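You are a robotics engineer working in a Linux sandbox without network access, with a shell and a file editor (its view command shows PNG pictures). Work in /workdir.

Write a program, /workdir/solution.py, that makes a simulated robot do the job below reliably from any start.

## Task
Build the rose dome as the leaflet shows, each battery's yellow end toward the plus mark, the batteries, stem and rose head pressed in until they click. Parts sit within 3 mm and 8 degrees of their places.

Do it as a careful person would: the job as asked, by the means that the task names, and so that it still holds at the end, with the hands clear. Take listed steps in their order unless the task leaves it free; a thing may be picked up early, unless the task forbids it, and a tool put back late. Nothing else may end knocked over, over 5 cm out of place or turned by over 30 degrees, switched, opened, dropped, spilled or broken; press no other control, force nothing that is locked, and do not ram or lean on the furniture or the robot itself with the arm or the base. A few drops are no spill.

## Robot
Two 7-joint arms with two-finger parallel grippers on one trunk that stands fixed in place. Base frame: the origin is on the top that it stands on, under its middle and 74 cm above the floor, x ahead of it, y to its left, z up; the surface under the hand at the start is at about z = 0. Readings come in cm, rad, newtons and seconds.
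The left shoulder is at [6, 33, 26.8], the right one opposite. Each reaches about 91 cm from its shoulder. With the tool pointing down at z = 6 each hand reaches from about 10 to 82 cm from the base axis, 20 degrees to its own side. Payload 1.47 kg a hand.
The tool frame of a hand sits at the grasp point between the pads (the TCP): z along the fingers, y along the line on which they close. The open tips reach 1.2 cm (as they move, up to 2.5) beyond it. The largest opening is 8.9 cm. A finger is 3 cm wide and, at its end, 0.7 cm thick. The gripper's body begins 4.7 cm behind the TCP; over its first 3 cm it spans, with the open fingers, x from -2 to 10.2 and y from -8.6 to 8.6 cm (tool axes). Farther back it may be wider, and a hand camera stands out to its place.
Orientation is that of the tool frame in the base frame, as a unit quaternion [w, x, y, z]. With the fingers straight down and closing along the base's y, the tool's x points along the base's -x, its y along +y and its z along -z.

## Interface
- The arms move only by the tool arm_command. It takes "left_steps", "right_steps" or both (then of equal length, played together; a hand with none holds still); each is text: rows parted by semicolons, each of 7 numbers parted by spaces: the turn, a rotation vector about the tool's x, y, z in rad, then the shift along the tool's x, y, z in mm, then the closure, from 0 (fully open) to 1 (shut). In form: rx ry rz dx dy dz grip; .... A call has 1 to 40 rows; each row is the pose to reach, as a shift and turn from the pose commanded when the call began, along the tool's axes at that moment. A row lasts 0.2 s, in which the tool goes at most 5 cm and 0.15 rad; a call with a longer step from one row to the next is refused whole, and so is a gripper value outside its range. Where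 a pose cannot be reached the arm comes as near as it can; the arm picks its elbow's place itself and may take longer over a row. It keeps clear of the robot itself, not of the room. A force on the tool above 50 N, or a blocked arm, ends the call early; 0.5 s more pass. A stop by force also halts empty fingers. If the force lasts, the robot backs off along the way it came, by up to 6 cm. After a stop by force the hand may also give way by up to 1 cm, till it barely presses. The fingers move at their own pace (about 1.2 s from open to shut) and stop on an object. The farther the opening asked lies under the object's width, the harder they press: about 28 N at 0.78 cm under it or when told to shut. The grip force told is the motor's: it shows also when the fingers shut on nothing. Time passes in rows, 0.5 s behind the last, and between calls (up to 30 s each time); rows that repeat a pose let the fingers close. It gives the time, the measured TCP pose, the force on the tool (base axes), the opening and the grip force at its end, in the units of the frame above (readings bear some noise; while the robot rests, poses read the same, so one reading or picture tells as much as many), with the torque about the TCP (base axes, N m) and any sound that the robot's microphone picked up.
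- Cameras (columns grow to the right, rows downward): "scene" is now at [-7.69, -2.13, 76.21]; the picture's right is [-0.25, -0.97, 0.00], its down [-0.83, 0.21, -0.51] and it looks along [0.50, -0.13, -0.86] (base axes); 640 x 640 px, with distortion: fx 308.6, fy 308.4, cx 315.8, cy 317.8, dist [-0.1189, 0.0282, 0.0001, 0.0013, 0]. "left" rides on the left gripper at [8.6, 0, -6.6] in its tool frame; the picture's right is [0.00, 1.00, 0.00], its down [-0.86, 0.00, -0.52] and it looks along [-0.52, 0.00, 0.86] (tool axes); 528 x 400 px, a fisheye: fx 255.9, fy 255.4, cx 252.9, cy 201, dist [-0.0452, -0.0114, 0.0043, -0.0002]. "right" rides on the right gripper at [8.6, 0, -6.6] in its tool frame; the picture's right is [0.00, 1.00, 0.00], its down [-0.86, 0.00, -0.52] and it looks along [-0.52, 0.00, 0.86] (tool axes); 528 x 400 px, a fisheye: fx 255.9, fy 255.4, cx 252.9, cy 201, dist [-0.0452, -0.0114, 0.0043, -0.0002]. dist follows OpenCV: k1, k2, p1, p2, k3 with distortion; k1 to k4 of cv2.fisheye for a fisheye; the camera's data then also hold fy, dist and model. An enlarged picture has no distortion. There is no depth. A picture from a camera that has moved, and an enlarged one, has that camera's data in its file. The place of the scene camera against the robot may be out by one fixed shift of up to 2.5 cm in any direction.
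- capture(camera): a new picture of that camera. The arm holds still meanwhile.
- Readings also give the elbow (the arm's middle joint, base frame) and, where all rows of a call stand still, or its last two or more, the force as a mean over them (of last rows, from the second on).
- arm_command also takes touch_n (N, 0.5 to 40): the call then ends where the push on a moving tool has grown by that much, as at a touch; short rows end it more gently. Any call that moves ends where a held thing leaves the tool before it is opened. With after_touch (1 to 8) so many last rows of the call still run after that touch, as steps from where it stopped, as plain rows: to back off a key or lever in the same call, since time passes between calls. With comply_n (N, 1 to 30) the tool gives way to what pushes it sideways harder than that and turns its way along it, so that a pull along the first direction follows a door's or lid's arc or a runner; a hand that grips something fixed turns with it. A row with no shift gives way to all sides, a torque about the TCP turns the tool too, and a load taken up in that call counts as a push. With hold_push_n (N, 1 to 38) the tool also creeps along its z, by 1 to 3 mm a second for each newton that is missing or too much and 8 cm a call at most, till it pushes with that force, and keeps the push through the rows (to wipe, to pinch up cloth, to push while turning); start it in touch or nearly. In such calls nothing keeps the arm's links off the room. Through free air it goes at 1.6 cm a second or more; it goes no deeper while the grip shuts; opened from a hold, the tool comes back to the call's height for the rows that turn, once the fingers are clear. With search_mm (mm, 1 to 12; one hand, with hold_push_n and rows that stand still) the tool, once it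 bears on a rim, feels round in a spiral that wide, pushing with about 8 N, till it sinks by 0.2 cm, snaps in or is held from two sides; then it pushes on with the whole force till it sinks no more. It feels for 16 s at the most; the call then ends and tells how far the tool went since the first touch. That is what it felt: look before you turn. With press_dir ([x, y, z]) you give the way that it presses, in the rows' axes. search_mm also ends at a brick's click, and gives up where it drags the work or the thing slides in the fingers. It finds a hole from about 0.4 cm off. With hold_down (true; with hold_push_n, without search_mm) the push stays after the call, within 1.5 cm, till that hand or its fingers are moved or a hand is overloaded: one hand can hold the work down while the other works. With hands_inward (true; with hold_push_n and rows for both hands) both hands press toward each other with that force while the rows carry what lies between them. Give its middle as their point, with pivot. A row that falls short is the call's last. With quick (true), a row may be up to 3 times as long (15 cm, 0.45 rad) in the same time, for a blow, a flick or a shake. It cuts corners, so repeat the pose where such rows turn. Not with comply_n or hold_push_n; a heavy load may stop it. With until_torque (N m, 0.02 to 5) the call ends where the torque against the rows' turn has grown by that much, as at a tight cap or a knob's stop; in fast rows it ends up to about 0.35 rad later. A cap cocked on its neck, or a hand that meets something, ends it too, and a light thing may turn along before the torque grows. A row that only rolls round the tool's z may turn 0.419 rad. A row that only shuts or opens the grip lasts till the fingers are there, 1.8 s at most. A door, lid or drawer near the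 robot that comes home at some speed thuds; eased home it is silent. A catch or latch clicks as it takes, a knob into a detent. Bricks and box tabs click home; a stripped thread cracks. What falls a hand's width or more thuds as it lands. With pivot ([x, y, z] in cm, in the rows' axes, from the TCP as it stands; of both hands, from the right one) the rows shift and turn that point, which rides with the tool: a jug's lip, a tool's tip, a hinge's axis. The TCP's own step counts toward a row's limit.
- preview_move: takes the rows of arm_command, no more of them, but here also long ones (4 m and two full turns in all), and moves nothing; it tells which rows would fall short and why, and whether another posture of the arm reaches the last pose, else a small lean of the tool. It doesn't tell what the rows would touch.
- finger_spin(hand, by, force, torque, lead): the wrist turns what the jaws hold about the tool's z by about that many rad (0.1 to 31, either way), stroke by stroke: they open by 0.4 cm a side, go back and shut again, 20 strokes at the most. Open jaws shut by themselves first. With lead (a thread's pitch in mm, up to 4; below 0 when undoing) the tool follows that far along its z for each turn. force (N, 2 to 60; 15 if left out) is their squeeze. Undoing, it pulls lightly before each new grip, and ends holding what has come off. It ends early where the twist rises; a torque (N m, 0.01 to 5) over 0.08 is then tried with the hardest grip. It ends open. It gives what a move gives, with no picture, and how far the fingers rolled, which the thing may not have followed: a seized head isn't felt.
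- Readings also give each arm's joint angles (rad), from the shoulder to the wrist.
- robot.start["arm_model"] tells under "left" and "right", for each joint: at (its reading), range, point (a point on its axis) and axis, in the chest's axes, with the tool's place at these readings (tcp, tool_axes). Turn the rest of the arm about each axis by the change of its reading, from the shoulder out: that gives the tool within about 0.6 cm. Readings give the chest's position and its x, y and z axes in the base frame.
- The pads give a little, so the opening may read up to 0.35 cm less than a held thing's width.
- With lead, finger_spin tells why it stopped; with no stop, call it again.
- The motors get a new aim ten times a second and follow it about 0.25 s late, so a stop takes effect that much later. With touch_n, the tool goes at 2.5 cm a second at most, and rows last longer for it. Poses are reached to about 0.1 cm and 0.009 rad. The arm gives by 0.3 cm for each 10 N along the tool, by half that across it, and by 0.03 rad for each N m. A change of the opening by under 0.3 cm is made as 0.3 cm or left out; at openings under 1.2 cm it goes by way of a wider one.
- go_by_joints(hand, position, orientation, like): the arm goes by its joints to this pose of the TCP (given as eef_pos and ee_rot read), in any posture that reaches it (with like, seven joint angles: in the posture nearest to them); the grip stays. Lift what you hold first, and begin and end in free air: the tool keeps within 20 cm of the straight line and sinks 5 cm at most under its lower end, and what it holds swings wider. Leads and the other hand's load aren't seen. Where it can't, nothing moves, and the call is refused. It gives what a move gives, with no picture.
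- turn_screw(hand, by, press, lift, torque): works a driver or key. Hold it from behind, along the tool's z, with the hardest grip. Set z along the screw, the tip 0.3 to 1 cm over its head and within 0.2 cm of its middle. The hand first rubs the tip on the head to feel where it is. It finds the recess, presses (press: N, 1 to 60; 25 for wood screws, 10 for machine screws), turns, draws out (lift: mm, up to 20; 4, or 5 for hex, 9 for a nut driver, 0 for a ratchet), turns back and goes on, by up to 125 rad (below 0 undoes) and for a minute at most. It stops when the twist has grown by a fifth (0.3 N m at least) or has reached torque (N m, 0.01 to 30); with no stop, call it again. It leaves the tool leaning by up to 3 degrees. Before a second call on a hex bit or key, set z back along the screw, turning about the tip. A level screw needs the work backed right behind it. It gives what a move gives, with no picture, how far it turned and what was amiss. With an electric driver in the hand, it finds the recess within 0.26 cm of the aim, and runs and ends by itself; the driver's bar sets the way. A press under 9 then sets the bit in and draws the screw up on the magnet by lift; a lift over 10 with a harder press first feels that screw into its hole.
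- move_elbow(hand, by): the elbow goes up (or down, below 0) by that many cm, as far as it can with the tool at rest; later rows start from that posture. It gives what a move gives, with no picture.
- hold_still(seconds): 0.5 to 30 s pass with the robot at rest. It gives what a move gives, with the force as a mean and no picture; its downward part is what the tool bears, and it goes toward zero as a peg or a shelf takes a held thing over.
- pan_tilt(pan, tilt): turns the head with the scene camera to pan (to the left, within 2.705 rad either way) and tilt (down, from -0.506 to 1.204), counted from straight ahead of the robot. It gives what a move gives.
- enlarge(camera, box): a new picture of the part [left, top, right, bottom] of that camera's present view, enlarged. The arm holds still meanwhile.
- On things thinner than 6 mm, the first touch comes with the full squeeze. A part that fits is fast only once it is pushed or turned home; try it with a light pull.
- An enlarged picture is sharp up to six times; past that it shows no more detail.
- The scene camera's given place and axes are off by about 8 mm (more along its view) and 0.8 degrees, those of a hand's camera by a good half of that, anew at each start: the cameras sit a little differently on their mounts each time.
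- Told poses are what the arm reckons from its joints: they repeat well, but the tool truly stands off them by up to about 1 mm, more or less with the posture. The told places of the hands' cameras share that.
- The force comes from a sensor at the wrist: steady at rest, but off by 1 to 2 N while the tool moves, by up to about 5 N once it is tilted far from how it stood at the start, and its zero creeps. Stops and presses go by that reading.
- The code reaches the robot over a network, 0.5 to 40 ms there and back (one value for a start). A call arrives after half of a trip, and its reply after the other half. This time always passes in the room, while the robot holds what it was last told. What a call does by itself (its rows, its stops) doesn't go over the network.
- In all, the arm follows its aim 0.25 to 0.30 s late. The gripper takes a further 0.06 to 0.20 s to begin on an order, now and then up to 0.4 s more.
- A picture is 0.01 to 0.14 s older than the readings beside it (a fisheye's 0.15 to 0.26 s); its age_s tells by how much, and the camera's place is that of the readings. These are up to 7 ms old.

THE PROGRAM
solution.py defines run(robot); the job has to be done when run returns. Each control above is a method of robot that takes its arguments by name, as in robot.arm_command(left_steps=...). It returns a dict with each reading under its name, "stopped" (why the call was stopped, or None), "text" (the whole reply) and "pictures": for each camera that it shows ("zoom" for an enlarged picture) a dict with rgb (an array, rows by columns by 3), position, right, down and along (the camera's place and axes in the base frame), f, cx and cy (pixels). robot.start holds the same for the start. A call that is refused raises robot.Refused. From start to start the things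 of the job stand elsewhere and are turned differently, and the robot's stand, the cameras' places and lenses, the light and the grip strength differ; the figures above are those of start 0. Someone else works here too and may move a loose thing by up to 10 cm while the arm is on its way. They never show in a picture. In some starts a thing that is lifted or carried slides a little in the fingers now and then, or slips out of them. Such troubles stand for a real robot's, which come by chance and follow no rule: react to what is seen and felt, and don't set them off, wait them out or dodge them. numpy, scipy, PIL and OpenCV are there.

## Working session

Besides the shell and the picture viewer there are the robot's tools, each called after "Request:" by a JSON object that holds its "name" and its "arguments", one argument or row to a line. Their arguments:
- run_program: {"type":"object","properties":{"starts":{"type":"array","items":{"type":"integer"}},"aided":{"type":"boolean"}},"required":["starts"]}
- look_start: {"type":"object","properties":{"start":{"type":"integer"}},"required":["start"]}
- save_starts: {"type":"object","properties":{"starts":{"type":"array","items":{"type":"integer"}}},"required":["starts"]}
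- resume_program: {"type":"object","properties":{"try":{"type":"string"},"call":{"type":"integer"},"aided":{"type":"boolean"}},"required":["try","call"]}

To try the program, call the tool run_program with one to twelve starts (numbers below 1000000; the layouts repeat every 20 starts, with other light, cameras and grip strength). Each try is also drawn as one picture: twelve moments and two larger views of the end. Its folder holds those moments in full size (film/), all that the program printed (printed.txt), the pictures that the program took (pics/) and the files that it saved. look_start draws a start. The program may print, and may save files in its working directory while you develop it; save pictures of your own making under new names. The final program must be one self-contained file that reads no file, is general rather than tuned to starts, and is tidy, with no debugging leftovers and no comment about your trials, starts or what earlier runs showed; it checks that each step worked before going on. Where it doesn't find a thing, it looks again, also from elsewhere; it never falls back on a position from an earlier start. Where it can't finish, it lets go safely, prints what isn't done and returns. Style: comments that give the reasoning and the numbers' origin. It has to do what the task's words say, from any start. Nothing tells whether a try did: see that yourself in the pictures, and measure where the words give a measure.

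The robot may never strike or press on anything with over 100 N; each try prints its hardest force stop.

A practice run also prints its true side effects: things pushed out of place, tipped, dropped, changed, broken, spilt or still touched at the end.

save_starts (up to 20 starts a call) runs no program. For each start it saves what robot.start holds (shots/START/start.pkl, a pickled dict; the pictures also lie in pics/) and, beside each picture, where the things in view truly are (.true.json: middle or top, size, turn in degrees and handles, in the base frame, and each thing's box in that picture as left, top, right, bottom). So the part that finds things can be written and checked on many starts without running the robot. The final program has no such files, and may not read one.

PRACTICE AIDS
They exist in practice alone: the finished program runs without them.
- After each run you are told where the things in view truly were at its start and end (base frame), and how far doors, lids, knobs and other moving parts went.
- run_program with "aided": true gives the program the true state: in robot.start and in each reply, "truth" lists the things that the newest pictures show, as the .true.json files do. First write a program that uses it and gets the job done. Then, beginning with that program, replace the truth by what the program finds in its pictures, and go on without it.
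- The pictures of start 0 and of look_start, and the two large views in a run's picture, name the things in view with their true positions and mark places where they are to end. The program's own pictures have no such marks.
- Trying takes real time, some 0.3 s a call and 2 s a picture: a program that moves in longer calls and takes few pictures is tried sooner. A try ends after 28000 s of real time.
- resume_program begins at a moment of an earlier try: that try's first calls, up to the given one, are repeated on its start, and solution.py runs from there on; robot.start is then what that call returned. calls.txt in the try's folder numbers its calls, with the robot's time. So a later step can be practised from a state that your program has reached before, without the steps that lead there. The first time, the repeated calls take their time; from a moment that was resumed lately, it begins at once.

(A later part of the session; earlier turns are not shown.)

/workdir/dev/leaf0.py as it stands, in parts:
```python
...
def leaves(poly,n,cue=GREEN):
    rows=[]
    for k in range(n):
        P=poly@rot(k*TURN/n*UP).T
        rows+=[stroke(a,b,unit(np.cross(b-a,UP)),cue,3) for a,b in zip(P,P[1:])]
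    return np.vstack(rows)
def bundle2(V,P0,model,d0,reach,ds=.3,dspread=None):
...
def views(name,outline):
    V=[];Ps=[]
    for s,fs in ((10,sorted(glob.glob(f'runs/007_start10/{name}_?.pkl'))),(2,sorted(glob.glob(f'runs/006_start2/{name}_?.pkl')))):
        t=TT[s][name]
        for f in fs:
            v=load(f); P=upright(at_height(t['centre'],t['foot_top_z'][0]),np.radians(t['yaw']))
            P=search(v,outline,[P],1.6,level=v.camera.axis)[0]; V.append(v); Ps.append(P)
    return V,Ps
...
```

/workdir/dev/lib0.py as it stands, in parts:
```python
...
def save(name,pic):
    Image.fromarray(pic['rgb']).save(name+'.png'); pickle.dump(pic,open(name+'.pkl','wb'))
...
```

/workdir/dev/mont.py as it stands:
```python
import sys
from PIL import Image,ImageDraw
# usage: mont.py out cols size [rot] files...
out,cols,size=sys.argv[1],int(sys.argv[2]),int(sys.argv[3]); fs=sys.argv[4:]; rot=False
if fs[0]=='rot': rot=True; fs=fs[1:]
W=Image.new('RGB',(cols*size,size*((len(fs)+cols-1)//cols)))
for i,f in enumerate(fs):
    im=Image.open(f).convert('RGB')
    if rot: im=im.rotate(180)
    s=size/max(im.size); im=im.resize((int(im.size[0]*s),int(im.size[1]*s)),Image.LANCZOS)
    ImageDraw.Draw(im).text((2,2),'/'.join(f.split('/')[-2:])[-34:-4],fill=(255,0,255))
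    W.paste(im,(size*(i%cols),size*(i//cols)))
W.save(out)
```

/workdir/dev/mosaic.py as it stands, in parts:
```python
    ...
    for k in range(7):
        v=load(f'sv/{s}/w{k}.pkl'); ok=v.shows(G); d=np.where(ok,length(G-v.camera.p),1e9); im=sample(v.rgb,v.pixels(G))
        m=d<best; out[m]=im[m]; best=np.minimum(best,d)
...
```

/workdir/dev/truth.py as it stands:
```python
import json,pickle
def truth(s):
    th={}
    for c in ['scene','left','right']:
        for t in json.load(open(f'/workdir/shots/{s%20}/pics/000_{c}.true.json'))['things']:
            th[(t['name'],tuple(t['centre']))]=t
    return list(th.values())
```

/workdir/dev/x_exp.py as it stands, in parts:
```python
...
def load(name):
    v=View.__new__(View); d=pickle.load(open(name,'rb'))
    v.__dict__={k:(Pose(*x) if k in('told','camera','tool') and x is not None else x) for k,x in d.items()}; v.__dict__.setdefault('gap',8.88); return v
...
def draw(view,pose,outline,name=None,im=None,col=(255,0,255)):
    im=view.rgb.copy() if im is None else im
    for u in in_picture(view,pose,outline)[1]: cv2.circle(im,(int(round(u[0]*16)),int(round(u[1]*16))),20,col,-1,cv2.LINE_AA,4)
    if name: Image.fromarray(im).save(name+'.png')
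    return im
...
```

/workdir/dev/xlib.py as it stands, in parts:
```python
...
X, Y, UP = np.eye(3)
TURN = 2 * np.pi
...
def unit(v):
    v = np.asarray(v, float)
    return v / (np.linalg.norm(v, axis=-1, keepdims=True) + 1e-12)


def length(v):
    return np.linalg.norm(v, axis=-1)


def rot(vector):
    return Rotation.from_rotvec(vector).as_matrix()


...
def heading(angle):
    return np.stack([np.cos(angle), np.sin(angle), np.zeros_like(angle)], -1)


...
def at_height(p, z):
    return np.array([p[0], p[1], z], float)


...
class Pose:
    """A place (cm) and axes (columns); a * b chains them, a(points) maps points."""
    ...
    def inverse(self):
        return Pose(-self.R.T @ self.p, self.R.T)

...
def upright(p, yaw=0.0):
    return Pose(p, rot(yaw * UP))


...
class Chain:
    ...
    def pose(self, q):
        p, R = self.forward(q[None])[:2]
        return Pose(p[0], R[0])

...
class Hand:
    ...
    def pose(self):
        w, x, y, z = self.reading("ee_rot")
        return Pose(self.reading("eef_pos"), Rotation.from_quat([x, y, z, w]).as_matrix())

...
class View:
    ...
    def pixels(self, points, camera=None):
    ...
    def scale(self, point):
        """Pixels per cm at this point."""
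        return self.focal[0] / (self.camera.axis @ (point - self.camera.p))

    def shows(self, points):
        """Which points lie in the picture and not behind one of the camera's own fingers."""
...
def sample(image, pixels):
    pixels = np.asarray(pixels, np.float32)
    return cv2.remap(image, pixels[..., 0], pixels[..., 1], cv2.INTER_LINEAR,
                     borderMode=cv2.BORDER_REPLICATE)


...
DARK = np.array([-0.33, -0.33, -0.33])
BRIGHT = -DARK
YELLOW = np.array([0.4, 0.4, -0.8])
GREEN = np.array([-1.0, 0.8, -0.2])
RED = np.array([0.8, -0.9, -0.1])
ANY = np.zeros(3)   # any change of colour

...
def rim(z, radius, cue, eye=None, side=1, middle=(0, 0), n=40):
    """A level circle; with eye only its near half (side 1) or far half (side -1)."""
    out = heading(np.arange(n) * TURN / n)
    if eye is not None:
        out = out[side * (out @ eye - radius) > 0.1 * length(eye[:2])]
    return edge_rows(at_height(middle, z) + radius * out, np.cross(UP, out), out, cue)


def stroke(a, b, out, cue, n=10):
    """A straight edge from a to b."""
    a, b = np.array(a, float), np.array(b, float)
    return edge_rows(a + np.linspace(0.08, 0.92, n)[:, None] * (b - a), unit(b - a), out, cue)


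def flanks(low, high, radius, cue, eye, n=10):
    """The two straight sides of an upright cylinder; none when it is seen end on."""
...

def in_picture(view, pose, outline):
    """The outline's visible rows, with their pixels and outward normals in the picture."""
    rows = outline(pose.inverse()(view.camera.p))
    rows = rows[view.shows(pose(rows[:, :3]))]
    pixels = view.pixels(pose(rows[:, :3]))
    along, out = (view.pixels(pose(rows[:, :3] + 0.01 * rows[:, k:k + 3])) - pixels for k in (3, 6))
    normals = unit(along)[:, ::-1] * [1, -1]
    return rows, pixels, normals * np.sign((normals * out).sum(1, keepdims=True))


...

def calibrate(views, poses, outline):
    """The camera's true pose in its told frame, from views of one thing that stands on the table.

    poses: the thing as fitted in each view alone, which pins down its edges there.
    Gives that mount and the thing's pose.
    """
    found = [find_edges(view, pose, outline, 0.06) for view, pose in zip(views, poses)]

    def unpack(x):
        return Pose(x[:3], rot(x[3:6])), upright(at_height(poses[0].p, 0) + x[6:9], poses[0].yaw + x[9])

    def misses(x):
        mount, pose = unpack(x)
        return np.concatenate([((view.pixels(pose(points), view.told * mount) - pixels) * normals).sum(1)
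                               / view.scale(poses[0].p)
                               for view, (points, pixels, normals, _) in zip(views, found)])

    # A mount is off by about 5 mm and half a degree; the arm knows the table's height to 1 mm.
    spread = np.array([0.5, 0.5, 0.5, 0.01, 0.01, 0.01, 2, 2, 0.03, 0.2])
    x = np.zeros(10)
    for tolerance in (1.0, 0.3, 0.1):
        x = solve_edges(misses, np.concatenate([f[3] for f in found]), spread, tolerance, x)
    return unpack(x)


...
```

View /tmp/m.png

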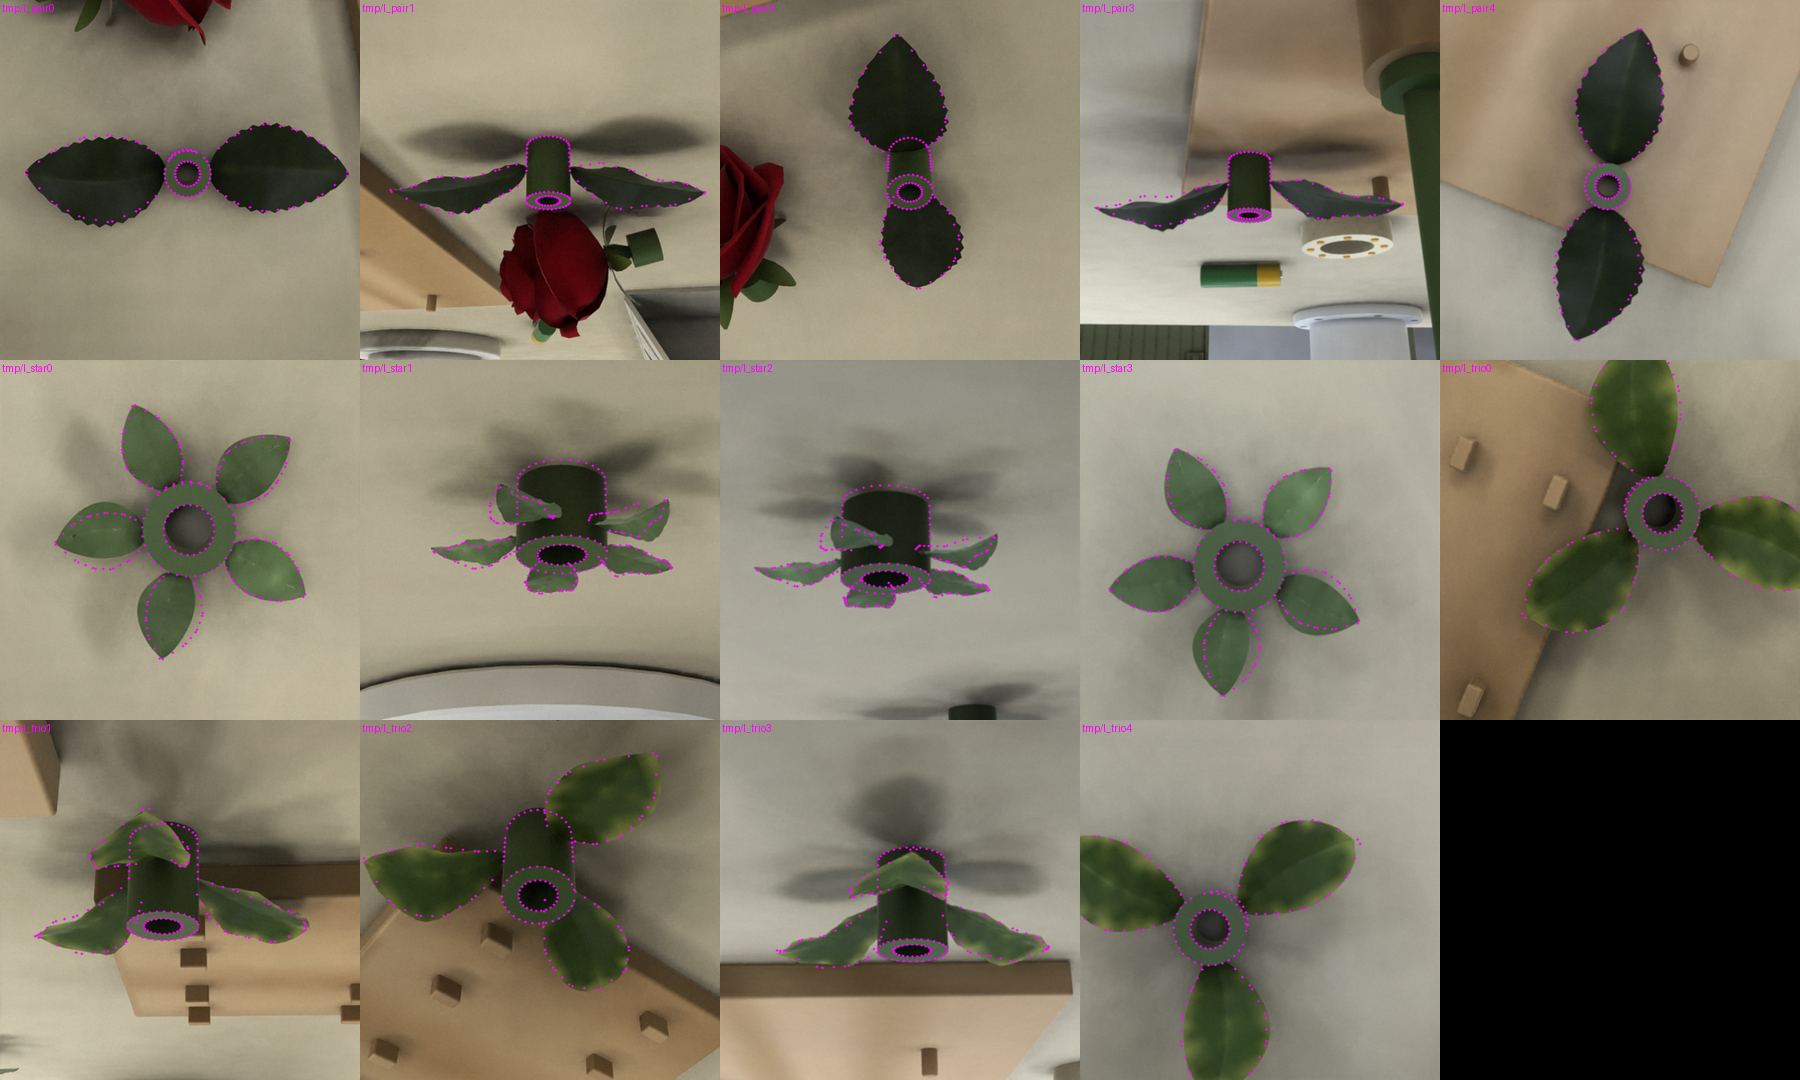

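```bash
cd /workdir; cat > dev/dims2.py <<'E'
from leaf0 import *
import leaf0
def show(name,V,Ps,m,d):
    print(name,d.round(2))
    for k,(v,P) in enumerate(zip(V,Ps)): draw(v,P,m(d),f'/tmp/l_{name}{k}')
def bow(d):
    h,r,ri=d[:3]; a=np.radians(-50)
    poly=np.array([[1.6,-d[3],d[4]],[2.8,-d[5],d[6]],[d[7],-d[8],d[9]],[d[10],d[11],d[9]],[2.8,d[12],d[6]],[1.6,d[13],d[4]]])@rot(a*UP).T
    return lambda eye:np.vstack([rim(h,ri,DARK,n=24),rim(h,r,RED,eye,-1,n=32),rim(h,r,BRIGHT,eye,1,n=32),rim(0,r,RED,eye,1,n=32),leaves(poly,2,RED)])
d0=np.array([1.25,1.47,1.15,.35,.6,.6,.4,4.4,.85,.2,4.4,.85,.6,.35])
V,Ps=views('bow',bow(d0))
for rc in(.4,.2): Ps,d0=bundle2(V,Ps,bow,d0,rc)
show('bow',V,Ps,bow,d0)
def cover(d): return lambda eye:np.vstack([rim(d[0],d[1],-YELLOW,eye,-1),rim(d[0],d[1],BRIGHT,eye,1),rim(d[0],d[2],DARK),rim(d[3],d[4],GREEN,eye,-1),rim(0,d[5],GREEN,eye,1)])
d0=np.array([4,1.22,.75,2.8,5.2,5.25]); V,Ps=views('cover',cover(d0)); Ps,d0=bundle2(V[:3],Ps[:3],cover,d0,.3); show('cover',V[:3],Ps,cover,d0)
def dome(d): return lambda eye:np.vstack([rim(d[0],d[1],YELLOW,eye,1,n=48),rim(d[2],d[3],YELLOW,eye,-1,n=48),rim(d[4],d[5],YELLOW,eye,-1),rim(d[6],d[7],YELLOW,eye,1),flanks(18.3,d[4],d[5],YELLOW,eye),flanks(2,14,d[8],ANY,eye)])
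d0=np.array([0,6.05,.3,6.05,20.6,1.1,17.8,1.65,6.]); V,Ps=views('dome',dome(d0)); Ps,d0=bundle2(V,Ps,dome,d0,.3); show('dome',V,Ps,dome,d0)
E
rm /tmp/l_*; python3 dev/dims2.py; python3 dev/mont.py /tmp/m.png 5 400 /tmp/l_*.png runs/007_start10/knob_1.png runs/006_start2/battery0_s.png
```

```text
med miss 0.0098 [np.float64(31.8), np.float64(31.7), np.float64(31.5), np.float64(-105.6), np.float64(-105.1)]
med miss 0.0093 [np.float64(31.8), np.float64(31.6), np.float64(31.5), np.float64(-105.5), np.float64(-105.1)]
bow [1.39 1.49 1.16 0.46 0.55 0.59 0.53 4.63 0.75 0.16 4.62 1.08 0.61 0.33]
med miss 0.0049 [np.float64(-3.0), np.float64(-3.0), np.float64(-3.0)]
cover [4.04 1.21 0.75 2.34 5.   5.22]
med miss 0.0438 [np.float64(-3.0), np.float64(-3.0), np.float64(-3.0), np.float64(147.0), np.float64(147.0)]
dome [-0.05  5.96  0.35  6.09 20.63  1.03 17.59  1.68  5.95]
```

View /tmp/m.png

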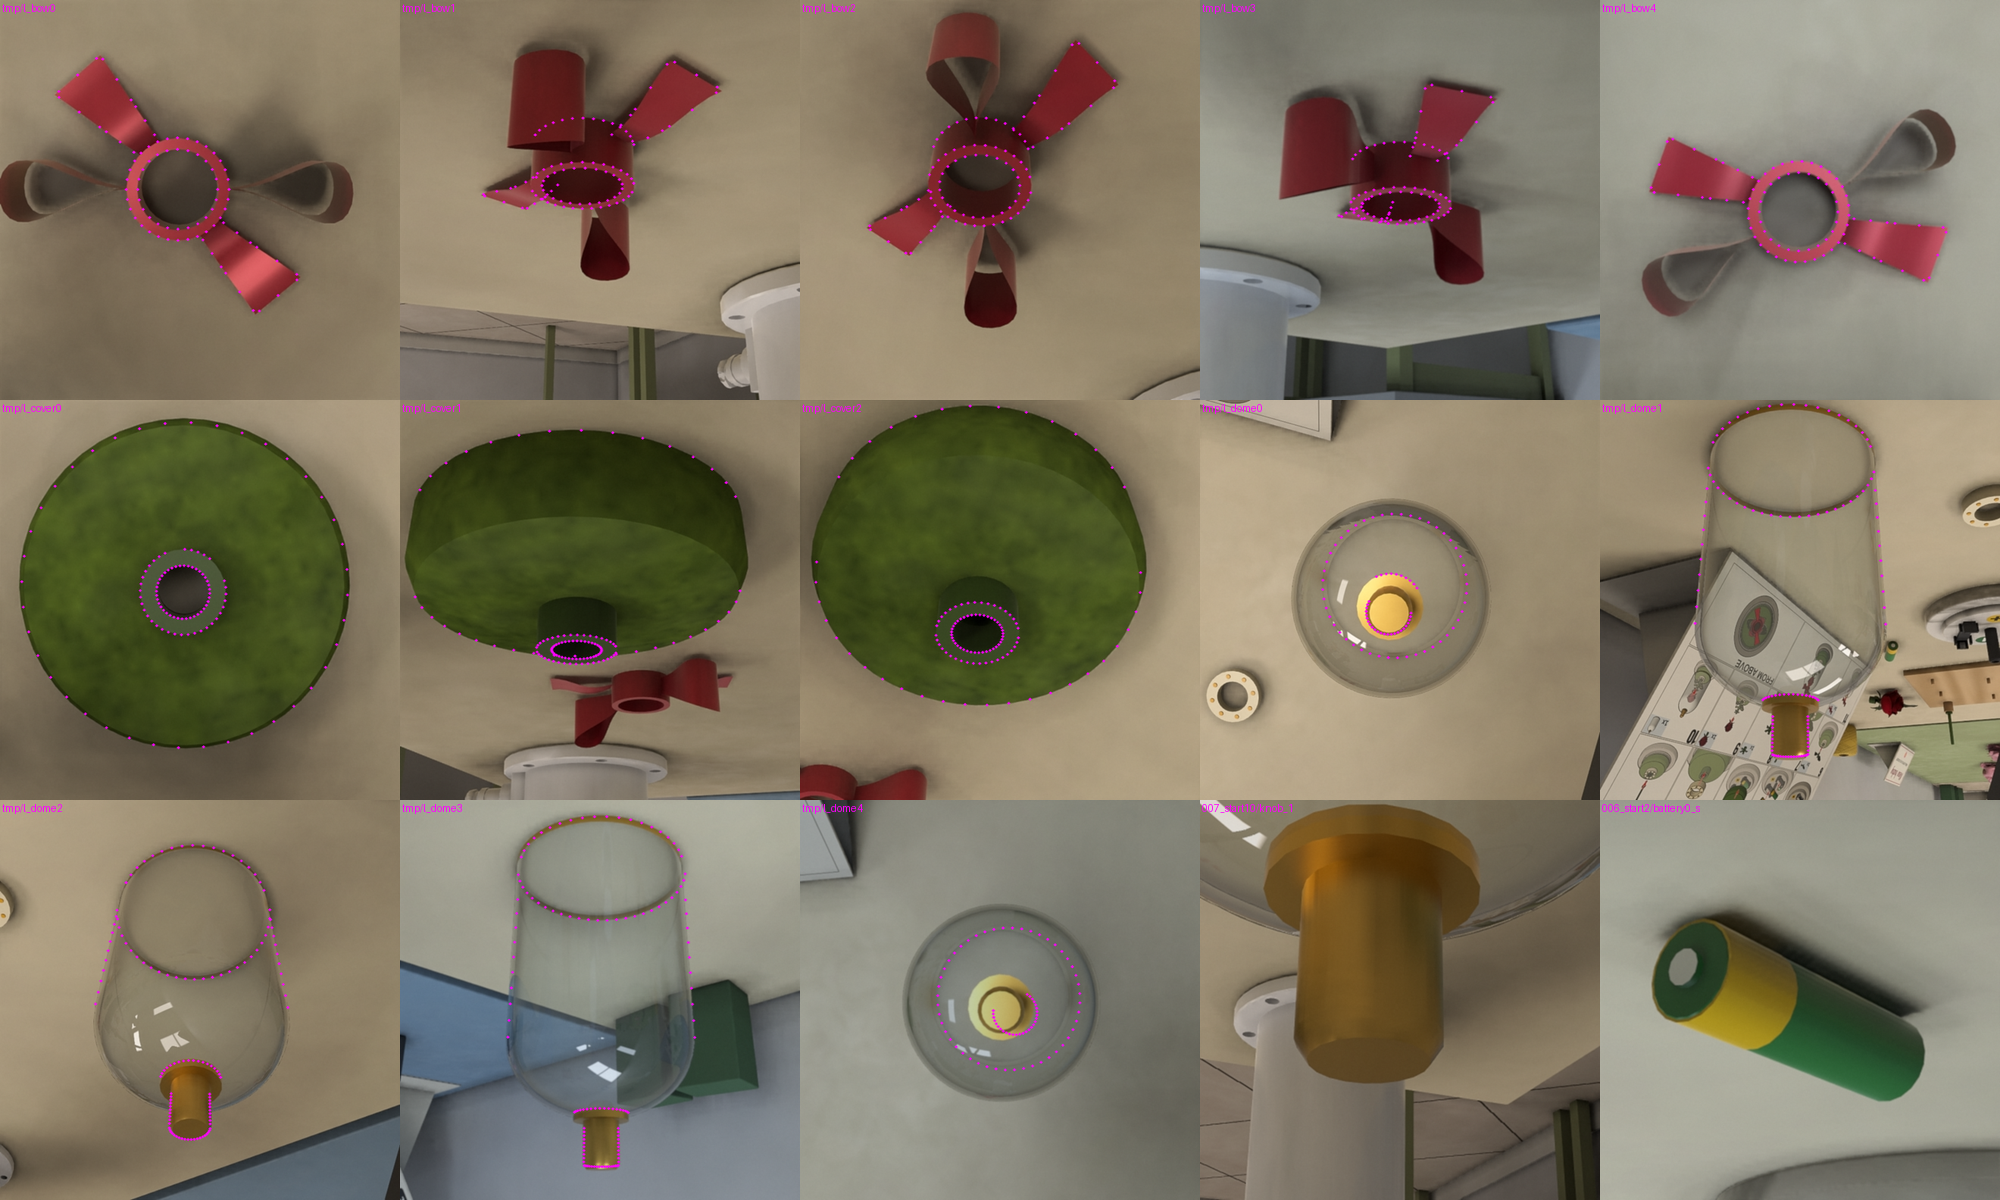

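```bash
cd /workdir; cat > dev/d_parts.py <<'E'
# ---------------------------------------------------------------- the parts' outlines

# Sizes are in cm, measured on the parts with the calibrated hand cameras. Each part's frame
# has its origin in the middle of its foot and z up, as it stands in the finished dome.
DECK, POST_TOP, POST_R = 2.4, 6.4, 0.675   # base: its deck and the post in the middle
MARK_X, MARK_R = 3.41, 1.065               # the plus mark lies toward +x, the minus toward -x
CRADLE_Y, CRADLE_Z = 2.9, 2.63             # the floors of the two battery cradles
CELL_R, CELL_HALF = 0.725, 2.4             # battery; its yellow end lies toward +x
STEM_R, STEM_LENGTH = 0.28, 7.7
HUB_R, HUB_HOLE = 0.65, 0.35               # the tubes of the leaves and of the rose head
DOME_R, KNOB_R, KNOB_TOP, FLANGE = 6.05, 1.1, 20.8, 18.0
BLOOM_Z, BLOOM_R = 4.2, 2.5                # the rose head's red ball


def base_outline(eye):
    rows = [rim(DECK, MARK_R, YELLOW, middle=(MARK_X, 0)), rim(DECK, MARK_R, GREEN, middle=(-MARK_X, 0)),
            rim(POST_TOP, POST_R, DARK, eye, -1, n=24), flanks(DECK + 0.5, POST_TOP, POST_R, DARK, eye)]
    for y in (CRADLE_Y, -CRADLE_Y):
        for side in (1, -1):
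            z = DECK if side * (eye[1] - y) > 0 else CRADLE_Z
            edge = y + side * 0.675
            rows.append(stroke((-1.3, edge, z), (1.3, edge, z), side * Y, DARK, 6))
    return np.vstack(rows)


def battery_outline(eye):
    lying = Pose(CELL_R * UP, rot(np.pi / 2 * Y))   # its own axis as z
    eye = lying.inverse()(eye)
    upper = lambda z, cue: rim(z, CELL_R, cue, at_height(eye, 0), 1, n=16)
    band, green_end, yellow_end = upper(1.0, YELLOW - GREEN), upper(-CELL_HALF, GREEN), upper(CELL_HALF, YELLOW)
    band[:, 6:9], green_end[:, 6:9], yellow_end[:, 6:9] = -UP, -UP, UP
    return turned(lying, np.vstack([flanks(-CELL_HALF, 1.0, CELL_R, GREEN, eye), band, green_end, yellow_end,
                                    flanks(1.0, CELL_HALF, CELL_R, YELLOW, eye, 6)]))


def tube(height, radius, hole, cue, eye):
    """An upright tube, seen from above: its hole, its lit top and its silhouette."""
    return np.vstack([rim(height, hole, DARK, n=24), rim(height, radius, cue, eye, -1, n=24),
                      rim(height, radius, BRIGHT, eye, 1, n=24)])


def cover_outline(eye):
    return np.vstack([tube(4.0, 1.21, 0.75, -YELLOW, eye), rim(2.35, 5.0, GREEN, eye, -1),
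                      rim(0, 5.22, GREEN, eye, 1)])


def ring_outline(eye):
    lamps = [rim(1.1, 0.185, YELLOW, middle=1.755 * heading(k * TURN / 8), n=6) for k in range(8)]
    return np.vstack([rim(1.1, 2.2, BRIGHT, n=32), rim(1.1, 1.3, DARK, n=24), *lamps])


def stem_outline(eye):
    return np.vstack([flanks(2.6, STEM_LENGTH - 0.2, STEM_R, GREEN, eye, 20),
                      rim(STEM_LENGTH - 0.05, STEM_R - 0.04, GREEN, eye, -1, n=16),
                      rim(2.0, HUB_R, GREEN, eye, -1, n=16), rim(1.6, HUB_R, GREEN, eye, 1, n=16)])


def blades(corners, count, cue):
    """So many like leaves round the z axis; corners: one leaf's edge, anticlockwise."""
    rows = []
    for k in range(count):
        edge = np.transpose(corners) @ rot(k * TURN / count * UP).T
        rows += [stroke(a, b, unit(np.cross(b - a, UP)), cue, 2) for a, b in zip(edge, edge[1:])]
    return np.vstack(rows)


def leaves_outline(height, count, corners):
    edges = blades(corners, count, GREEN)
    return lambda eye: np.vstack([tube(height, HUB_R, HUB_HOLE, GREEN, eye), rim(0, HUB_R, GREEN, eye, 1, n=24),
                                  flanks(0, height / 2, HUB_R, GREEN, eye, 4), edges])


pair_outline = leaves_outline(1.8, 2, [[0.89, 1.44, 2.23, 3.02, 3.81, 4.68, 3.81, 3.02, 2.23, 1.44, 0.89],
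                                       [-0.53, -0.88, -1.08, -0.99, -0.62, 0.0, 0.9, 1.27, 1.44, 1.14, 0.68],
                                       [0.86, 1.25, 1.6, 1.51, 1.65, 1.5, 1.62, 1.71, 1.5, 1.12, 0.99]])
trio_outline = leaves_outline(1.8, 3, [[0.8, 1.15, 1.65, 2.15, 2.65, 3.21, 2.65, 2.15, 1.65, 1.15, 0.8],
                                       [-0.21, -0.41, -0.58, -0.61, -0.47, -0.07, 0.71, 0.97, 0.98, 0.71, 0.38],
                                       [0.85, 1.19, 1.39, 1.38, 1.47, 1.25, 1.51, 1.48, 1.41, 1.13, 0.91]])
star_outline = leaves_outline(1.2, 5, [[0.89, 1.25, 1.61, 1.91, 1.61, 1.25, 0.89],
                                       [-0.34, -0.39, -0.27, 0.0, 0.27, 0.39, 0.34],
                                       [1.03, 1.12, 1.08, 1.02, 1.08, 1.12, 1.03]])
TAILS = turned(Pose(R=rot(np.radians(-50) * UP)), blades(
    [[1.6, 2.8, 3.7, 4.63, 4.62, 3.7, 2.8, 1.6], [-0.46, -0.59, -0.67, -0.75, 1.08, 0.84, 0.61, 0.33],
     [0.55, 0.53, 0.35, 0.16, 0.16, 0.35, 0.53, 0.55]], 2, RED))


def bow_outline(eye):
    """Its ring and two flat tails; the loops, along x, look different from every side."""
    return np.vstack([tube(1.39, 1.49, 1.16, RED, eye), rim(0, 1.49, RED, eye, 1, n=24), TAILS])


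def knob_outline(eye):
    return np.vstack([rim(KNOB_TOP - 0.1, KNOB_R - 0.08, YELLOW, eye, -1, n=24),
                      flanks(FLANGE + 0.6, KNOB_TOP - 0.2, KNOB_R, YELLOW, eye),
                      rim(FLANGE, 1.66, YELLOW, eye, -1, n=32), rim(FLANGE - 0.4, 1.66, YELLOW, eye, 1, n=32)])


def dome_outline(eye):
    """The glass hardly shows; its gold knob and the gold band round its foot do."""
    return np.vstack([knob_outline(eye), rim(0, DOME_R - 0.05, YELLOW + DARK, eye, 1),
                      rim(0.35, DOME_R, YELLOW + DARK, eye, -1)])


def slab_outline(half_x, half_y, top):
    corners = [(half_x, -half_y, top), (half_x, half_y, top), (-half_x, half_y, top), (-half_x, -half_y, top)]
    corners = np.array(corners + corners[:1])
    edges = np.vstack([stroke(a, b, unit(np.cross(b - a, UP)), WOOD, 14) for a, b in zip(corners, corners[1:])])
    return lambda eye: edges


def leaflet_outline(eye):
    """Its sloping face: the lower edge runs along y through the origin, the top lies toward +x."""
    corners = np.array([(LEAFLET_BACK, -21, 26.5), (LEAFLET_BACK, 21, 26.5), (0, 21, 0.1), (0, -21, 0.1)])
    return np.vstack([stroke(corners[2], corners[3], -X, PAPER, 30), stroke(corners[1], corners[2], Y, PAPER, 15),
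                      stroke(corners[3], corners[0], -Y, PAPER, 15)])

LEAFLET_BACK = 18.0

E
python3 - <<'E'
import re
s=open('/workdir/dev/c_cam.py').read()
s=s.replace('''ANY = np.zeros(3)''','''WOOD = np.array([1.6, -1.0, -0.8])
PAPER = np.array([-0.3, 0.2, 0.8])
ANY = np.zeros(3)''')
s=s.replace('''def in_picture(''','''def turned(pose, rows):
    """Rows given in the frame pose."""
    return np.hstack([pose(rows[:, :3]), rows[:, 3:6] @ pose.R.T, rows[:, 6:9] @ pose.R.T, rows[:, 9:]])


def in_picture(''')
s=s.replace('''def calibrate(''','''def scan(view, rows, yaws, middle, radius, pitch):
    """Try an outline, as seen from above, at every place of the table near middle and at each yaw.

    Gives the best few poses with their scores (0 to 1).
    """
    n, margin = int(radius / pitch), int(length(rows[:, :2]).max() / pitch) + 3
    grid = at_height(middle, 0) + pitch * np.mgrid[-n - margin:n + margin + 1, -n - margin:n + margin + 1,
                                                   0:1][..., 0].transpose(1, 2, 0)
    image = cv2.GaussianBlur(view.shades, (0, 0), max(0.01, 0.5 * pitch * view.scale(middle) - 1))
    # The picture is laid flat once for each height and cue, so that trying all places is a shift.
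    kinds, kind = np.unique(np.column_stack([np.round(2 * rows[:, 2]) / 2, rows[:, 9:]]), axis=0, return_inverse=True)
    flat = [sample(image @ np.float32(k[1:] / 0.3), view.pixels(grid + k[0] * UP)) for k in kinds]
    scores = np.zeros((len(yaws), 2 * n + 1, 2 * n + 1), np.float32)
    for score, yaw in zip(scores, yaws):
        at = turned(upright([0, 0, 0], yaw), rows)
        inside, outside = (np.rint(at[:, :2] / pitch + s * at[:, 6:8]).astype(int) + margin for s in (-1.1, 1.1))
        for k, (a, b), (c, d) in zip(kind.ravel(), inside, outside):
            step = flat[k][a:a + 2 * n + 1, b:b + 2 * n + 1] - flat[k][c:c + 2 * n + 1, d:d + 2 * n + 1]
            score += np.clip(step, -1, 1, out=step)
    places = grid[margin:-margin, margin:-margin]
    best = scores.max(0) / len(rows) * view.shows(places + rows[:, 2].max() * UP)
    found = []
    for _ in range(4):
        i, j = np.unravel_index(best.argmax(), best.shape)
        found.append((upright(places[i, j], yaws[scores[:, i, j].argmax()]), float(best[i, j])))
        best[length(places - places[i, j]) < 1.5 + 0.3 * margin * pitch] = 0
    return found


def calibrate(''')
open('/workdir/dev/c_cam.py','w').write(s)
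E
cat > dev/mklib.sh <<'E'
#!/bin/bash
cd /workdir; cat dev/a_geom.py dev/b_arm.py dev/c_cam.py dev/d_*.py dev/x_exp.py > dev/xlib.py
E
chmod +x dev/mklib.sh; dev/mklib.sh
cat > dev/scan0.py <<'E'
import sys,time; sys.path.insert(0,'dev')
from xlib import *
from truth import truth
top=100*UP
K=dict(base=(base_outline(top)[::2],24,1,.33),battery=(battery_outline(top),32,1,.25),cover=(cover_outline(top),1,1,.25),ring=(ring_outline(top)[:56],1,1,.2),
 stem=(np.vstack([rim(z,.28,GREEN,n=8) for z in (3,4,5,6,7,7.5)]+[rim(2,.65,GREEN,n=16)])+np.r_[0,0,1.2,[0]*9],1,1,.2),
 pair=(pair_outline(top)[48:],20,2,.25),trio=(trio_outline(top)[48:],12,3,.25),star=(star_outline(top)[48:],6,5,.2),bow=(bow_outline(top),20,2,.25),dome=(dome_outline(top),1,1,.25),
 board=(slab_outline(12,8,1)(top),36,2,.5),rest=(slab_outline(4,4,.8)(top),12,4,.33),leaflet=(leaflet_outline(top),None,1,.5))
def tp(t,n):
    c=np.array(t['centre']);y=np.radians(t['yaw'])
    if n=='trio': c=c-.55*heading(y)
    if n=='leaflet': c=c-9.65*heading(y+np.pi/2)
    return c
names=sys.argv[1].split(',') if sys.argv[1]!='all' else K
for n in names:
    rows,m,sym,pitch=K[n]; yaws=np.arange(m)*TURN/sym/m if m else np.radians(np.arange(-12,13,2.)); out=[]; t0=time.time()
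    for s in range(20):
        T=[tp(t,n) for t in truth(s) if t['name'].endswith(n)]; T=list({tuple(t.round()):t for t in T}.values()); tr=[[] for t in T]; fa=(0,)
        for k in range(7):
            v=load(f'sv/{s}/w{k}.pkl')
            for P,sc in scan(v,rows,yaws,at_height(v.camera.p,0),34,pitch):
                d=[length((P.p-t)[:2]) for t in T]
                if d and min(d)<2.5: tr[int(np.argmin(d))].append(sc)
                elif sc>fa[0]: fa=(sc,k,int(P.p[0]),int(P.p[1]))
        out.append(f"{s}:"+'&'.join('/'.join('%d'%(100*x) for x in sorted(t)[::-1][:2]) for t in tr)+f" f{100*fa[0]:.0f}"+(f"{fa[1:]}".replace(' ','') if not T or fa[0]>min(max(t+[0]) for t in tr)-.1 else ''))
    print(n,'%.2fs/view'%((time.time()-t0)/140),' | '.join(out),flush=True)
E
(python3 dev/scan0.py base,battery,cover,ring,stem,dome,leaflet > /tmp/a.txt &  python3 dev/scan0.py pair,trio,star,bow,board,rest > /tmp/b.txt; wait); cat /tmp/a.txt /tmp/b.txt
```

```text
base 0.06s/view 0:85/85 f52 | 1:91/89 f61 | 2:91/90 f63 | 3:96/94 f66 | 4:86/84 f59 | 5:83/82 f52 | 6:97/97 f60 | 7:99/97 f60 | 8:99/98 f64 | 9:88/87 f53 | 10:98/98 f57 | 11:98/97 f59 | 12:94/93 f66 | 13:82/80 f58 | 14:98/94 f65 | 15:98/96 f57 | 16:99/99 f54 | 17:90/87 f58 | 18:92/90 f58 | 19:99/96 f57
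battery 0.12s/view 0:96/94&97/93 f71 | 1:96/95&95/94 f65 | 2:96/96&97/94 f61 | 3:94/94&96/94 f82 | 4:97/96&96/95 f73 | 5:97/97&95/94 f77 | 6:97/93&95/94 f66 | 7:94/94&93/91 f63 | 8:98/96&96/96 f77 | 9:97/95&97/95 f63 | 10:97/93&96/96 f71 | 11:97/96&94/92 f68 | 12:93/93&98/96 f67 | 13:96/95&96/95 f66 | 14:96/96&95/94 f68 | 15:93/93&98/94 f69 | 16:96/96&95/94 f64 | 17:95/94&93/91 f68 | 18:96/96&96/95 f62 | 19:95/95&95/94 f66
cover 0.04s/view 0:80/80 f48 | 1:97/72 f56 | 2:89/74 f52 | 3:89/71 f56 | 4:78/66 f52 | 5:92/72 f51 | 6:92/69 f47 | 7:80/71 f50 | 8:93/68 f54 | 9:88/76 f49 | 10:86/77 f35 | 11:87/68 f52 | 12:79/78 f44 | 13:97/75 f52 | 14:89/75 f52 | 15:76/72 f55 | 16:84/67 f52 | 17:89/75 f48 | 18:83/69 f56 | 19:95/76 f35
ring 0.05s/view 0:93/85 f67 | 1:93/87 f65 | 2:91/84 f67 | 3:91 f62 | 4:89/86 f63 | 5:92/87 f61 | 6:94/87 f60 | 7:89/85 f65 | 8:94/90 f63 | 9:84/83 f66 | 10:93/90 f68 | 11:89/86 f61 | 12:87/85 f62 | 13:95/88 f67 | 14:92/87 f66 | 15:89/86 f67 | 16:91/84 f66 | 17:94/82 f57 | 18:87/83 f61 | 19:91/88 f64
stem 0.07s/view 0:80/72 f62 | 1:75/69 f66 | 2:76/75 f76(2,21,2) | 3:75/65 f68(3,42,2) | 4:74/70 f72(0,49,34) | 5:72/62 f58 | 6:73/71 f60 | 7:74/70 f65(2,19,1) | 8:77/66 f69(2,32,6) | 9:74/69 f70(6,19,-6) | 10:78/73 f65 | 11:78/64 f59 | 12:66/65 f73(6,23,-11) | 13:74/73 f60 | 14:74/70 f71(2,12,8) | 15:76/66 f71(0,57,36) | 16:73/70 f56 | 17:64/61 f56(3,43,5) | 18:71/62 f79(2,19,6) | 19:77/76 f67
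dome 0.04s/view 0:56/54 f33 | 1:66/59 f36 | 2:70/34 f42 | 3:53/37 f39 | 4:52/48 f28 | 5:54/28 f39 | 6:47/47 f40(6,9,-17) | 7:58/24 f33 | 8:61/32 f40 | 9:58/51 f32 | 10:63/45 f41 | 11:66/35 f39 | 12:52/45 f32 | 13:54 f41 | 14:64/23 f31 | 15:48 f31 | 16:59/31 f34 | 17:65 f28 | 18:45/18 f32 | 19:55/52 f43
leaflet 0.05s/view 0:54/48 f46(0,74,22) | 1:46 f34 | 2:45 f38(0,54,39) | 3:46 f35 | 4:66/51 f43 | 5:37 f49(0,74,36) | 6:42 f48(0,46,18) | 7:38 f35(4,30,-16) | 8:55/42 f36 | 9:38 f34(0,53,33) | 10:47 f37 | 11:42 f31 | 12:43 f45(0,79,26) | 13:45 f37(1,46,39) | 14:42 f46(1,46,35) | 15:46 f33 | 16:42 f46(0,74,33) | 17:47 f35 | 18:44 f39(0,52,38) | 19:54/48 f38
pair 0.06s/view 0:93/93 f55 | 1:95/93 f62 | 2:95/95 f57 | 3:88/86 f60 | 4:95/95 f57 | 5:84/82 f59 | 6:89/87 f61 | 7:94/94 f57 | 8:91/89 f59 | 9:91/88 f62 | 10:92/91 f65 | 11:96/96 f58 | 12:94/92 f55 | 13:89/89 f59 | 14:93/93 f58 | 15:89/88 f60 | 16:92/90 f58 | 17:86/83 f54 | 18:96/93 f66 | 19:90/89 f56
trio 0.06s/view 0:91/90 f72 | 1:89/85 f77 | 2:89/88 f75 | 3:91/85 f63 | 4:88/83 f72 | 5:91/90 f71 | 6:90/87 f79 | 7:90/87 f68 | 8:91/88 f81(3,35,6) | 9:93/88 f71 | 10:90/87 f76 | 11:87/87 f66 | 12:86/82 f68 | 13:91/89 f69 | 14:89/78 f68 | 15:89/84 f72 | 16:86/83 f76 | 17:82/81 f69 | 18:90/81 f72 | 19:88/81 f74
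star 0.07s/view 0:65/63 f49 | 1:75/72 f62 | 2:73/72 f82(1,30,28) | 3:58/56 f47 | 4:71/61 f48 | 5:68/63 f47 | 6:75/70 f66(3,79,-12) | 7:62/60 f51 | 8:65/64 f61(3,77,14) | 9:65/58 f46 | 10:61/55 f67(0,85,22) | 11:69/58 f45 | 12:64/63 f43 | 13:66/63 f51 | 14:54/48 f53(0,75,14) | 15:70/65 f60 | 16:68/58 f46 | 17:69/62 f44 | 18:65/58 f76(3,31,30) | 19:59/58 f68(0,86,27)
bow 0.10s/view 0:68/67 f49 | 1:77/68 f50 | 2:71/64 f51 | 3:69/68 f52 | 4:73/61 f58 | 5:75/67 f51 | 6:73/64 f54 | 7:78/75 f58 | 8:76/71 f62 | 9:74/66 f56 | 10:70/63 f60 | 11:72/69 f55 | 12:76/68 f57 | 13:75/71 f59 | 14:71/70 f57 | 15:77/67 f59 | 16:68/68 f54 | 17:67/67 f56 | 18:72/72 f56 | 19:73/62 f53
board 0.04s/view 0:85/82 f41 | 1:85/81 f41 | 2:84/84 f39 | 3:86/84 f39 | 4:87/86 f39 | 5:83/75 f42 | 6:82/82 f39 | 7:80/79 f38 | 8:84/82 f39 | 9:77/71 f40 | 10:86/76 f44 | 11:84/70 f38 | 12:90/76 f39 | 13:85/83 f38 | 14:74/69 f45 | 15:87/85 f41 | 16:77/74 f41 | 17:84/84 f36 | 18:83/83 f43 | 19:76/74 f34
rest 0.04s/view 0: f74(3,20,0) | 1:82/77 f54 | 2:90/84 f52 | 3:66/60 f55 | 4: f84(1,23,10) | 5:83/82 f59 | 6:80/79 f60 | 7:70/56 f63(0,76,52) | 8:78/70 f55 | 9:76/74 f61 | 10:60/60 f53(2,48,37) | 11:85/79 f56 | 12:86/81 f63 | 13:81/80 f58 | 14:77/64 f53 | 15:73/70 f53 | 16:74/74 f60 | 17:79/79 f62 | 18:71/64 f53 | 19:75/74 f49
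```

```bash
cd /workdir; python3 - <<'E'
s=open('dev/scan0.py').read()
s=s.replace("def tp(",'''def chroma(r):
    r=r.copy(); c=r[:,9:]; m=np.ptp(c,axis=1)>0; c[m]=(c[m]-c[m].mean(1,keepdims=True))*1.5; return r
def line(z,r,cue,n=40): return np.vstack([rim(z,r+.27,cue,n=n),rim(z,r-.27,-cue,n=n)])
import xlib; xlib.LEAFLET_BACK=float(sys.argv[2]) if len(sys.argv)>2 else 13.4
K['leaflet']=(leaflet_outline(top),None,1,.5)
for k in('star','trio','stem','bow','cover','battery','pair'): K[k]=(chroma(K[k][0]),*K[k][1:])
K['star']=(K['star'][0][K['star'][0][:,0]**2+K['star'][0][:,1]**2>1.1],6,5,.2)
K['dome']=(np.vstack([line(.2,5.95,YELLOW+DARK,24),rim(18,1.66,YELLOW,n=32),rim(20.5,1.1,YELLOW,n=16)]),1,1,.25)
K['head']=(chroma(rim(2.5,2.3,RED)),1,1,.4)
K['cover']=(chroma(np.vstack([rim(1.5,5.2,GREEN),rim(4,1.2,-YELLOW,n=12)])),1,1,.4)
def tp(''')
open('dev/scan0.py','w').write(s)
E
(python3 dev/scan0.py cover,stem,dome,leaflet,head > /tmp/a.txt &  python3 dev/scan0.py trio,star,bow,battery,pair > /tmp/b.txt; wait); cat /tmp/a.txt /tmp/b.txt
```

```text
cover 0.02s/view 0:95/94 f30 | 1:97/92 f30 | 2:96/94 f38 | 3:97/95 f29 | 4:98/85 f31 | 5:98/92 f31 | 6:98/94 f30 | 7:96/94 f29 | 8:99/94 f30 | 9:96/95 f29 | 10:98/97 f33 | 11:96/92 f29 | 12:98/97 f28 | 13:96/95 f29 | 14:98/97 f34 | 15:98/93 f29 | 16:96/86 f30 | 17:94/89 f28 | 18:95/93 f29 | 19:97/95 f40
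stem 0.09s/view 0:63/60 f59(6,20,-13) | 1:67/47 f60(3,47,5) | 2:68/55 f72(2,21,2) | 3:64/48 f53 | 4:64/54 f63(6,21,-8) | 5:61/48 f53(3,42,4) | 6:68/53 f48 | 7:61/56 f55(2,19,1) | 8:67/50 f63(2,32,6) | 9:61/56 f61(3,45,-5) | 10:71/47 f61 | 11:65/50 f49 | 12:55/47 f58(2,35,4) | 13:63/43 f58(2,26,6) | 14:62/45 f61(2,12,8) | 15:70/45 f65(3,48,1) | 16:63/42 f50 | 17:47/44 f57(2,45,2) | 18:60/40 f71(2,19,6) | 19:66/49 f66(3,48,17)
dome 0.05s/view 0:48/42 f28 | 1:56/50 f25 | 2:64/51 f21 | 3:50/43 f26 | 4:50/44 f25 | 5:58/34 f27 | 6:50/44 f29 | 7:65/33 f26 | 8:66/48 f26 | 9:45/40 f28 | 10:64/48 f29 | 11:58/38 f24 | 12:51/49 f29 | 13:49 f28 | 14:66/18 f25 | 15:50 f25 | 16:57/38 f24 | 17:50/18 f28 | 18:48 f31 | 19:48/48 f24
leaflet 0.06s/view 0:54/45 f46(0,74,22) | 1:50 f35 | 2:45 f40(1,43,35) | 3:56 f33 | 4:67/52 f43 | 5:52 f49(0,74,36) | 6:45 f43(0,46,23) | 7:43 f38(4,30,-16) | 8:55 f53(2,48,-2) | 9:46 f34 | 10:55 f38 | 11:53 f35 | 12:52 f45(0,79,26) | 13:49 f40(1,46,38) | 14:52 f47(1,47,36) | 15:53 f40 | 16:53 f46(0,74,35) | 17:42 f35(2,28,-8) | 18:51 f38 | 19:55/47 f37
head 0.02s/view 0:100/96 f83 | 1:98/94 f88(3,35,-19) | 2:100/100 f78 | 3:100/100 f76 | 4:100/99 f84 | 5:100/100 f100(6,22,18) | 6:100/99 f70 | 7:100/100 f81 | 8:99/93 f77 | 9:100/100 f85 | 10:100/97 f79 | 11:100/98 f82 | 12:99/97 f76 | 13:99/98 f86 | 14:98/96 f80 | 15:94/94 f81 | 16:100/100 f76 | 17:99/99 f81 | 18:98/92 f83 | 19:94/90 f80
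trio 0.07s/view 0:70/69 f51 | 1:68/58 f62(3,32,-33) | 2:73/64 f56 | 3:68/56 f59(2,29,-21) | 4:70/61 f63(4,15,-49) | 5:86/83 f58 | 6:78/75 f56 | 7:82/79 f62 | 8:86/85 f63 | 9:89/85 f61 | 10:70/66 f63(4,13,-14) | 11:71/59 f66(6,28,-45) | 12:66/65 f57(6,17,-44) | 13:81/76 f61 | 14:60/47 f59(5,19,-27) | 15:65/65 f63(4,21,-9) | 16:81/76 f60 | 17:60/48 f53(5,38,-57) | 18:64/52 f61(3,29,-25) | 19:56/48 f54(2,8,-13)
star 0.07s/view 0:71/68 f43 | 1:51/51 f52(3,76,26) | 2:50/49 f74(1,30,28) | 3:42/42 f50(2,28,-22) | 4:48/39 f42(5,58,-27) | 5:55/39 f45 | 6:56/50 f51(1,19,20) | 7:43/42 f44(3,77,13) | 8:49/47 f45(2,52,-11) | 9:48/35 f41(2,21,-24) | 10:37 f46(3,78,31) | 11:51/34 f43(5,29,-15) | 12:40/39 f40(6,18,3) | 13:54/41 f47(3,80,9) | 14:34 f49(3,71,22) | 15:51/46 f50(6,42,17) | 16:48/38 f45(2,54,-14) | 17:46/41 f43(5,37,-58) | 18:51/37 f74(3,31,30) | 19:47/43 f43(2,7,-12)
bow 0.11s/view 0:70/69 f49 | 1:83/74 f50 | 2:76/70 f54 | 3:73/73 f53 | 4:76/66 f58 | 5:81/71 f52 | 6:76/69 f55 | 7:84/79 f59 | 8:82/74 f62 | 9:82/67 f58 | 10:76/70 f60 | 11:79/73 f56 | 12:82/71 f55 | 13:79/76 f61 | 14:77/75 f55 | 15:83/70 f58 | 16:77/74 f54 | 17:70/69 f56 | 18:77/77 f59 | 19:79/64 f52
battery 0.13s/view 0:98/95&97/97 f53 | 1:96/96&95/94 f57 | 2:96/96&96/93 f60 | 3:94/93&96/94 f57 | 4:97/96&96/96 f53 | 5:98/98&95/94 f55 | 6:98/95&97/96 f60 | 7:94/94&94/93 f57 | 8:98/97&98/96 f52 | 9:97/95&97/97 f53 | 10:97/95&97/97 f57 | 11:97/97&95/94 f53 | 12:94/93&97/96 f53 | 13:96/95&96/96 f54 | 14:96/95&96/95 f52 | 15:95/95&98/95 f54 | 16:97/96&96/94 f56 | 17:95/95&94/92 f50 | 18:97/97&97/96 f71 | 19:97/96&96/95 f53
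pair 0.07s/view 0:47/44 f47(4,27,-54) | 1:44/39 f50(3,31,-31) | 2:65/54 f46 | 3:40/37 f49(3,29,-17) | 4:46/45 f45(5,18,-51) | 5:38/35 f47(5,29,-37) | 6:39/38 f49(1,17,22) | 7:60/53 f43 | 8: f47(6,29,-27) | 9:33/28 f51(4,18,-41) | 10:47/40 f49(2,15,-13) | 11:61/55 f43 | 12:72/61 f49 | 13:32/28 f47(3,37,-36) | 14:47/47 f48(4,22,-27) | 15:36 f48(3,21,-8) | 16:47/44 f61(3,29,-36) | 17:37 f49(4,39,-53) | 18:77/60 f55 | 19:54/51 f49(2,10,-10)
```

```bash
cd /workdir; cat > /tmp/t.py <<'E'
import sys; sys.path.insert(0,'dev')
from xlib import *
import xlib
from truth import truth
xlib.LEAFLET_BACK=13.4
fs=[]
for s,k in((8,3),(8,0),(17,3),(17,4)):
    t=[t for t in truth(s) if t['name']=='leaflet'][0]; y=np.radians(t['yaw'])+np.pi/2
    v=load(f'sv/{s}/w{k}.pkl'); P=upright(at_height(t['centre'],0)-9.65*heading(y),y); draw(v,P,leaflet_outline,f'/tmp/l_{s}{k}'); fs.append(f'/tmp/l_{s}{k}.png')
ims=[]
for s in range(20):
  for n,z in(('star',1),('stem',5)):
    t=[t for t in truth(s) if t['name'].endswith(n)][0]; p=at_height(t['centre'],z)
    V=sorted([load(f'sv/{s}/w{k}.pkl') for k in range(7)],key=lambda v:length(v.camera.p-p)+99*(not v.shows(p[None])[0])); u=V[0].pixels(p)
    ims.append(cv2.resize(cv2.getRectSubPix(V[0].rgb,(50,50),tuple(map(float,u))),(200,200),interpolation=cv2.INTER_CUBIC))
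Image.fromarray(np.vstack([np.hstack([cv2.resize(np.array(Image.open(f)),(500,500)) for f in fs])]+[np.hstack(ims[i:i+10]) for i in range(0,40,10)])).save('/tmp/m.png')
E
python3 /tmp/t.py
```

```text
(no output)
```

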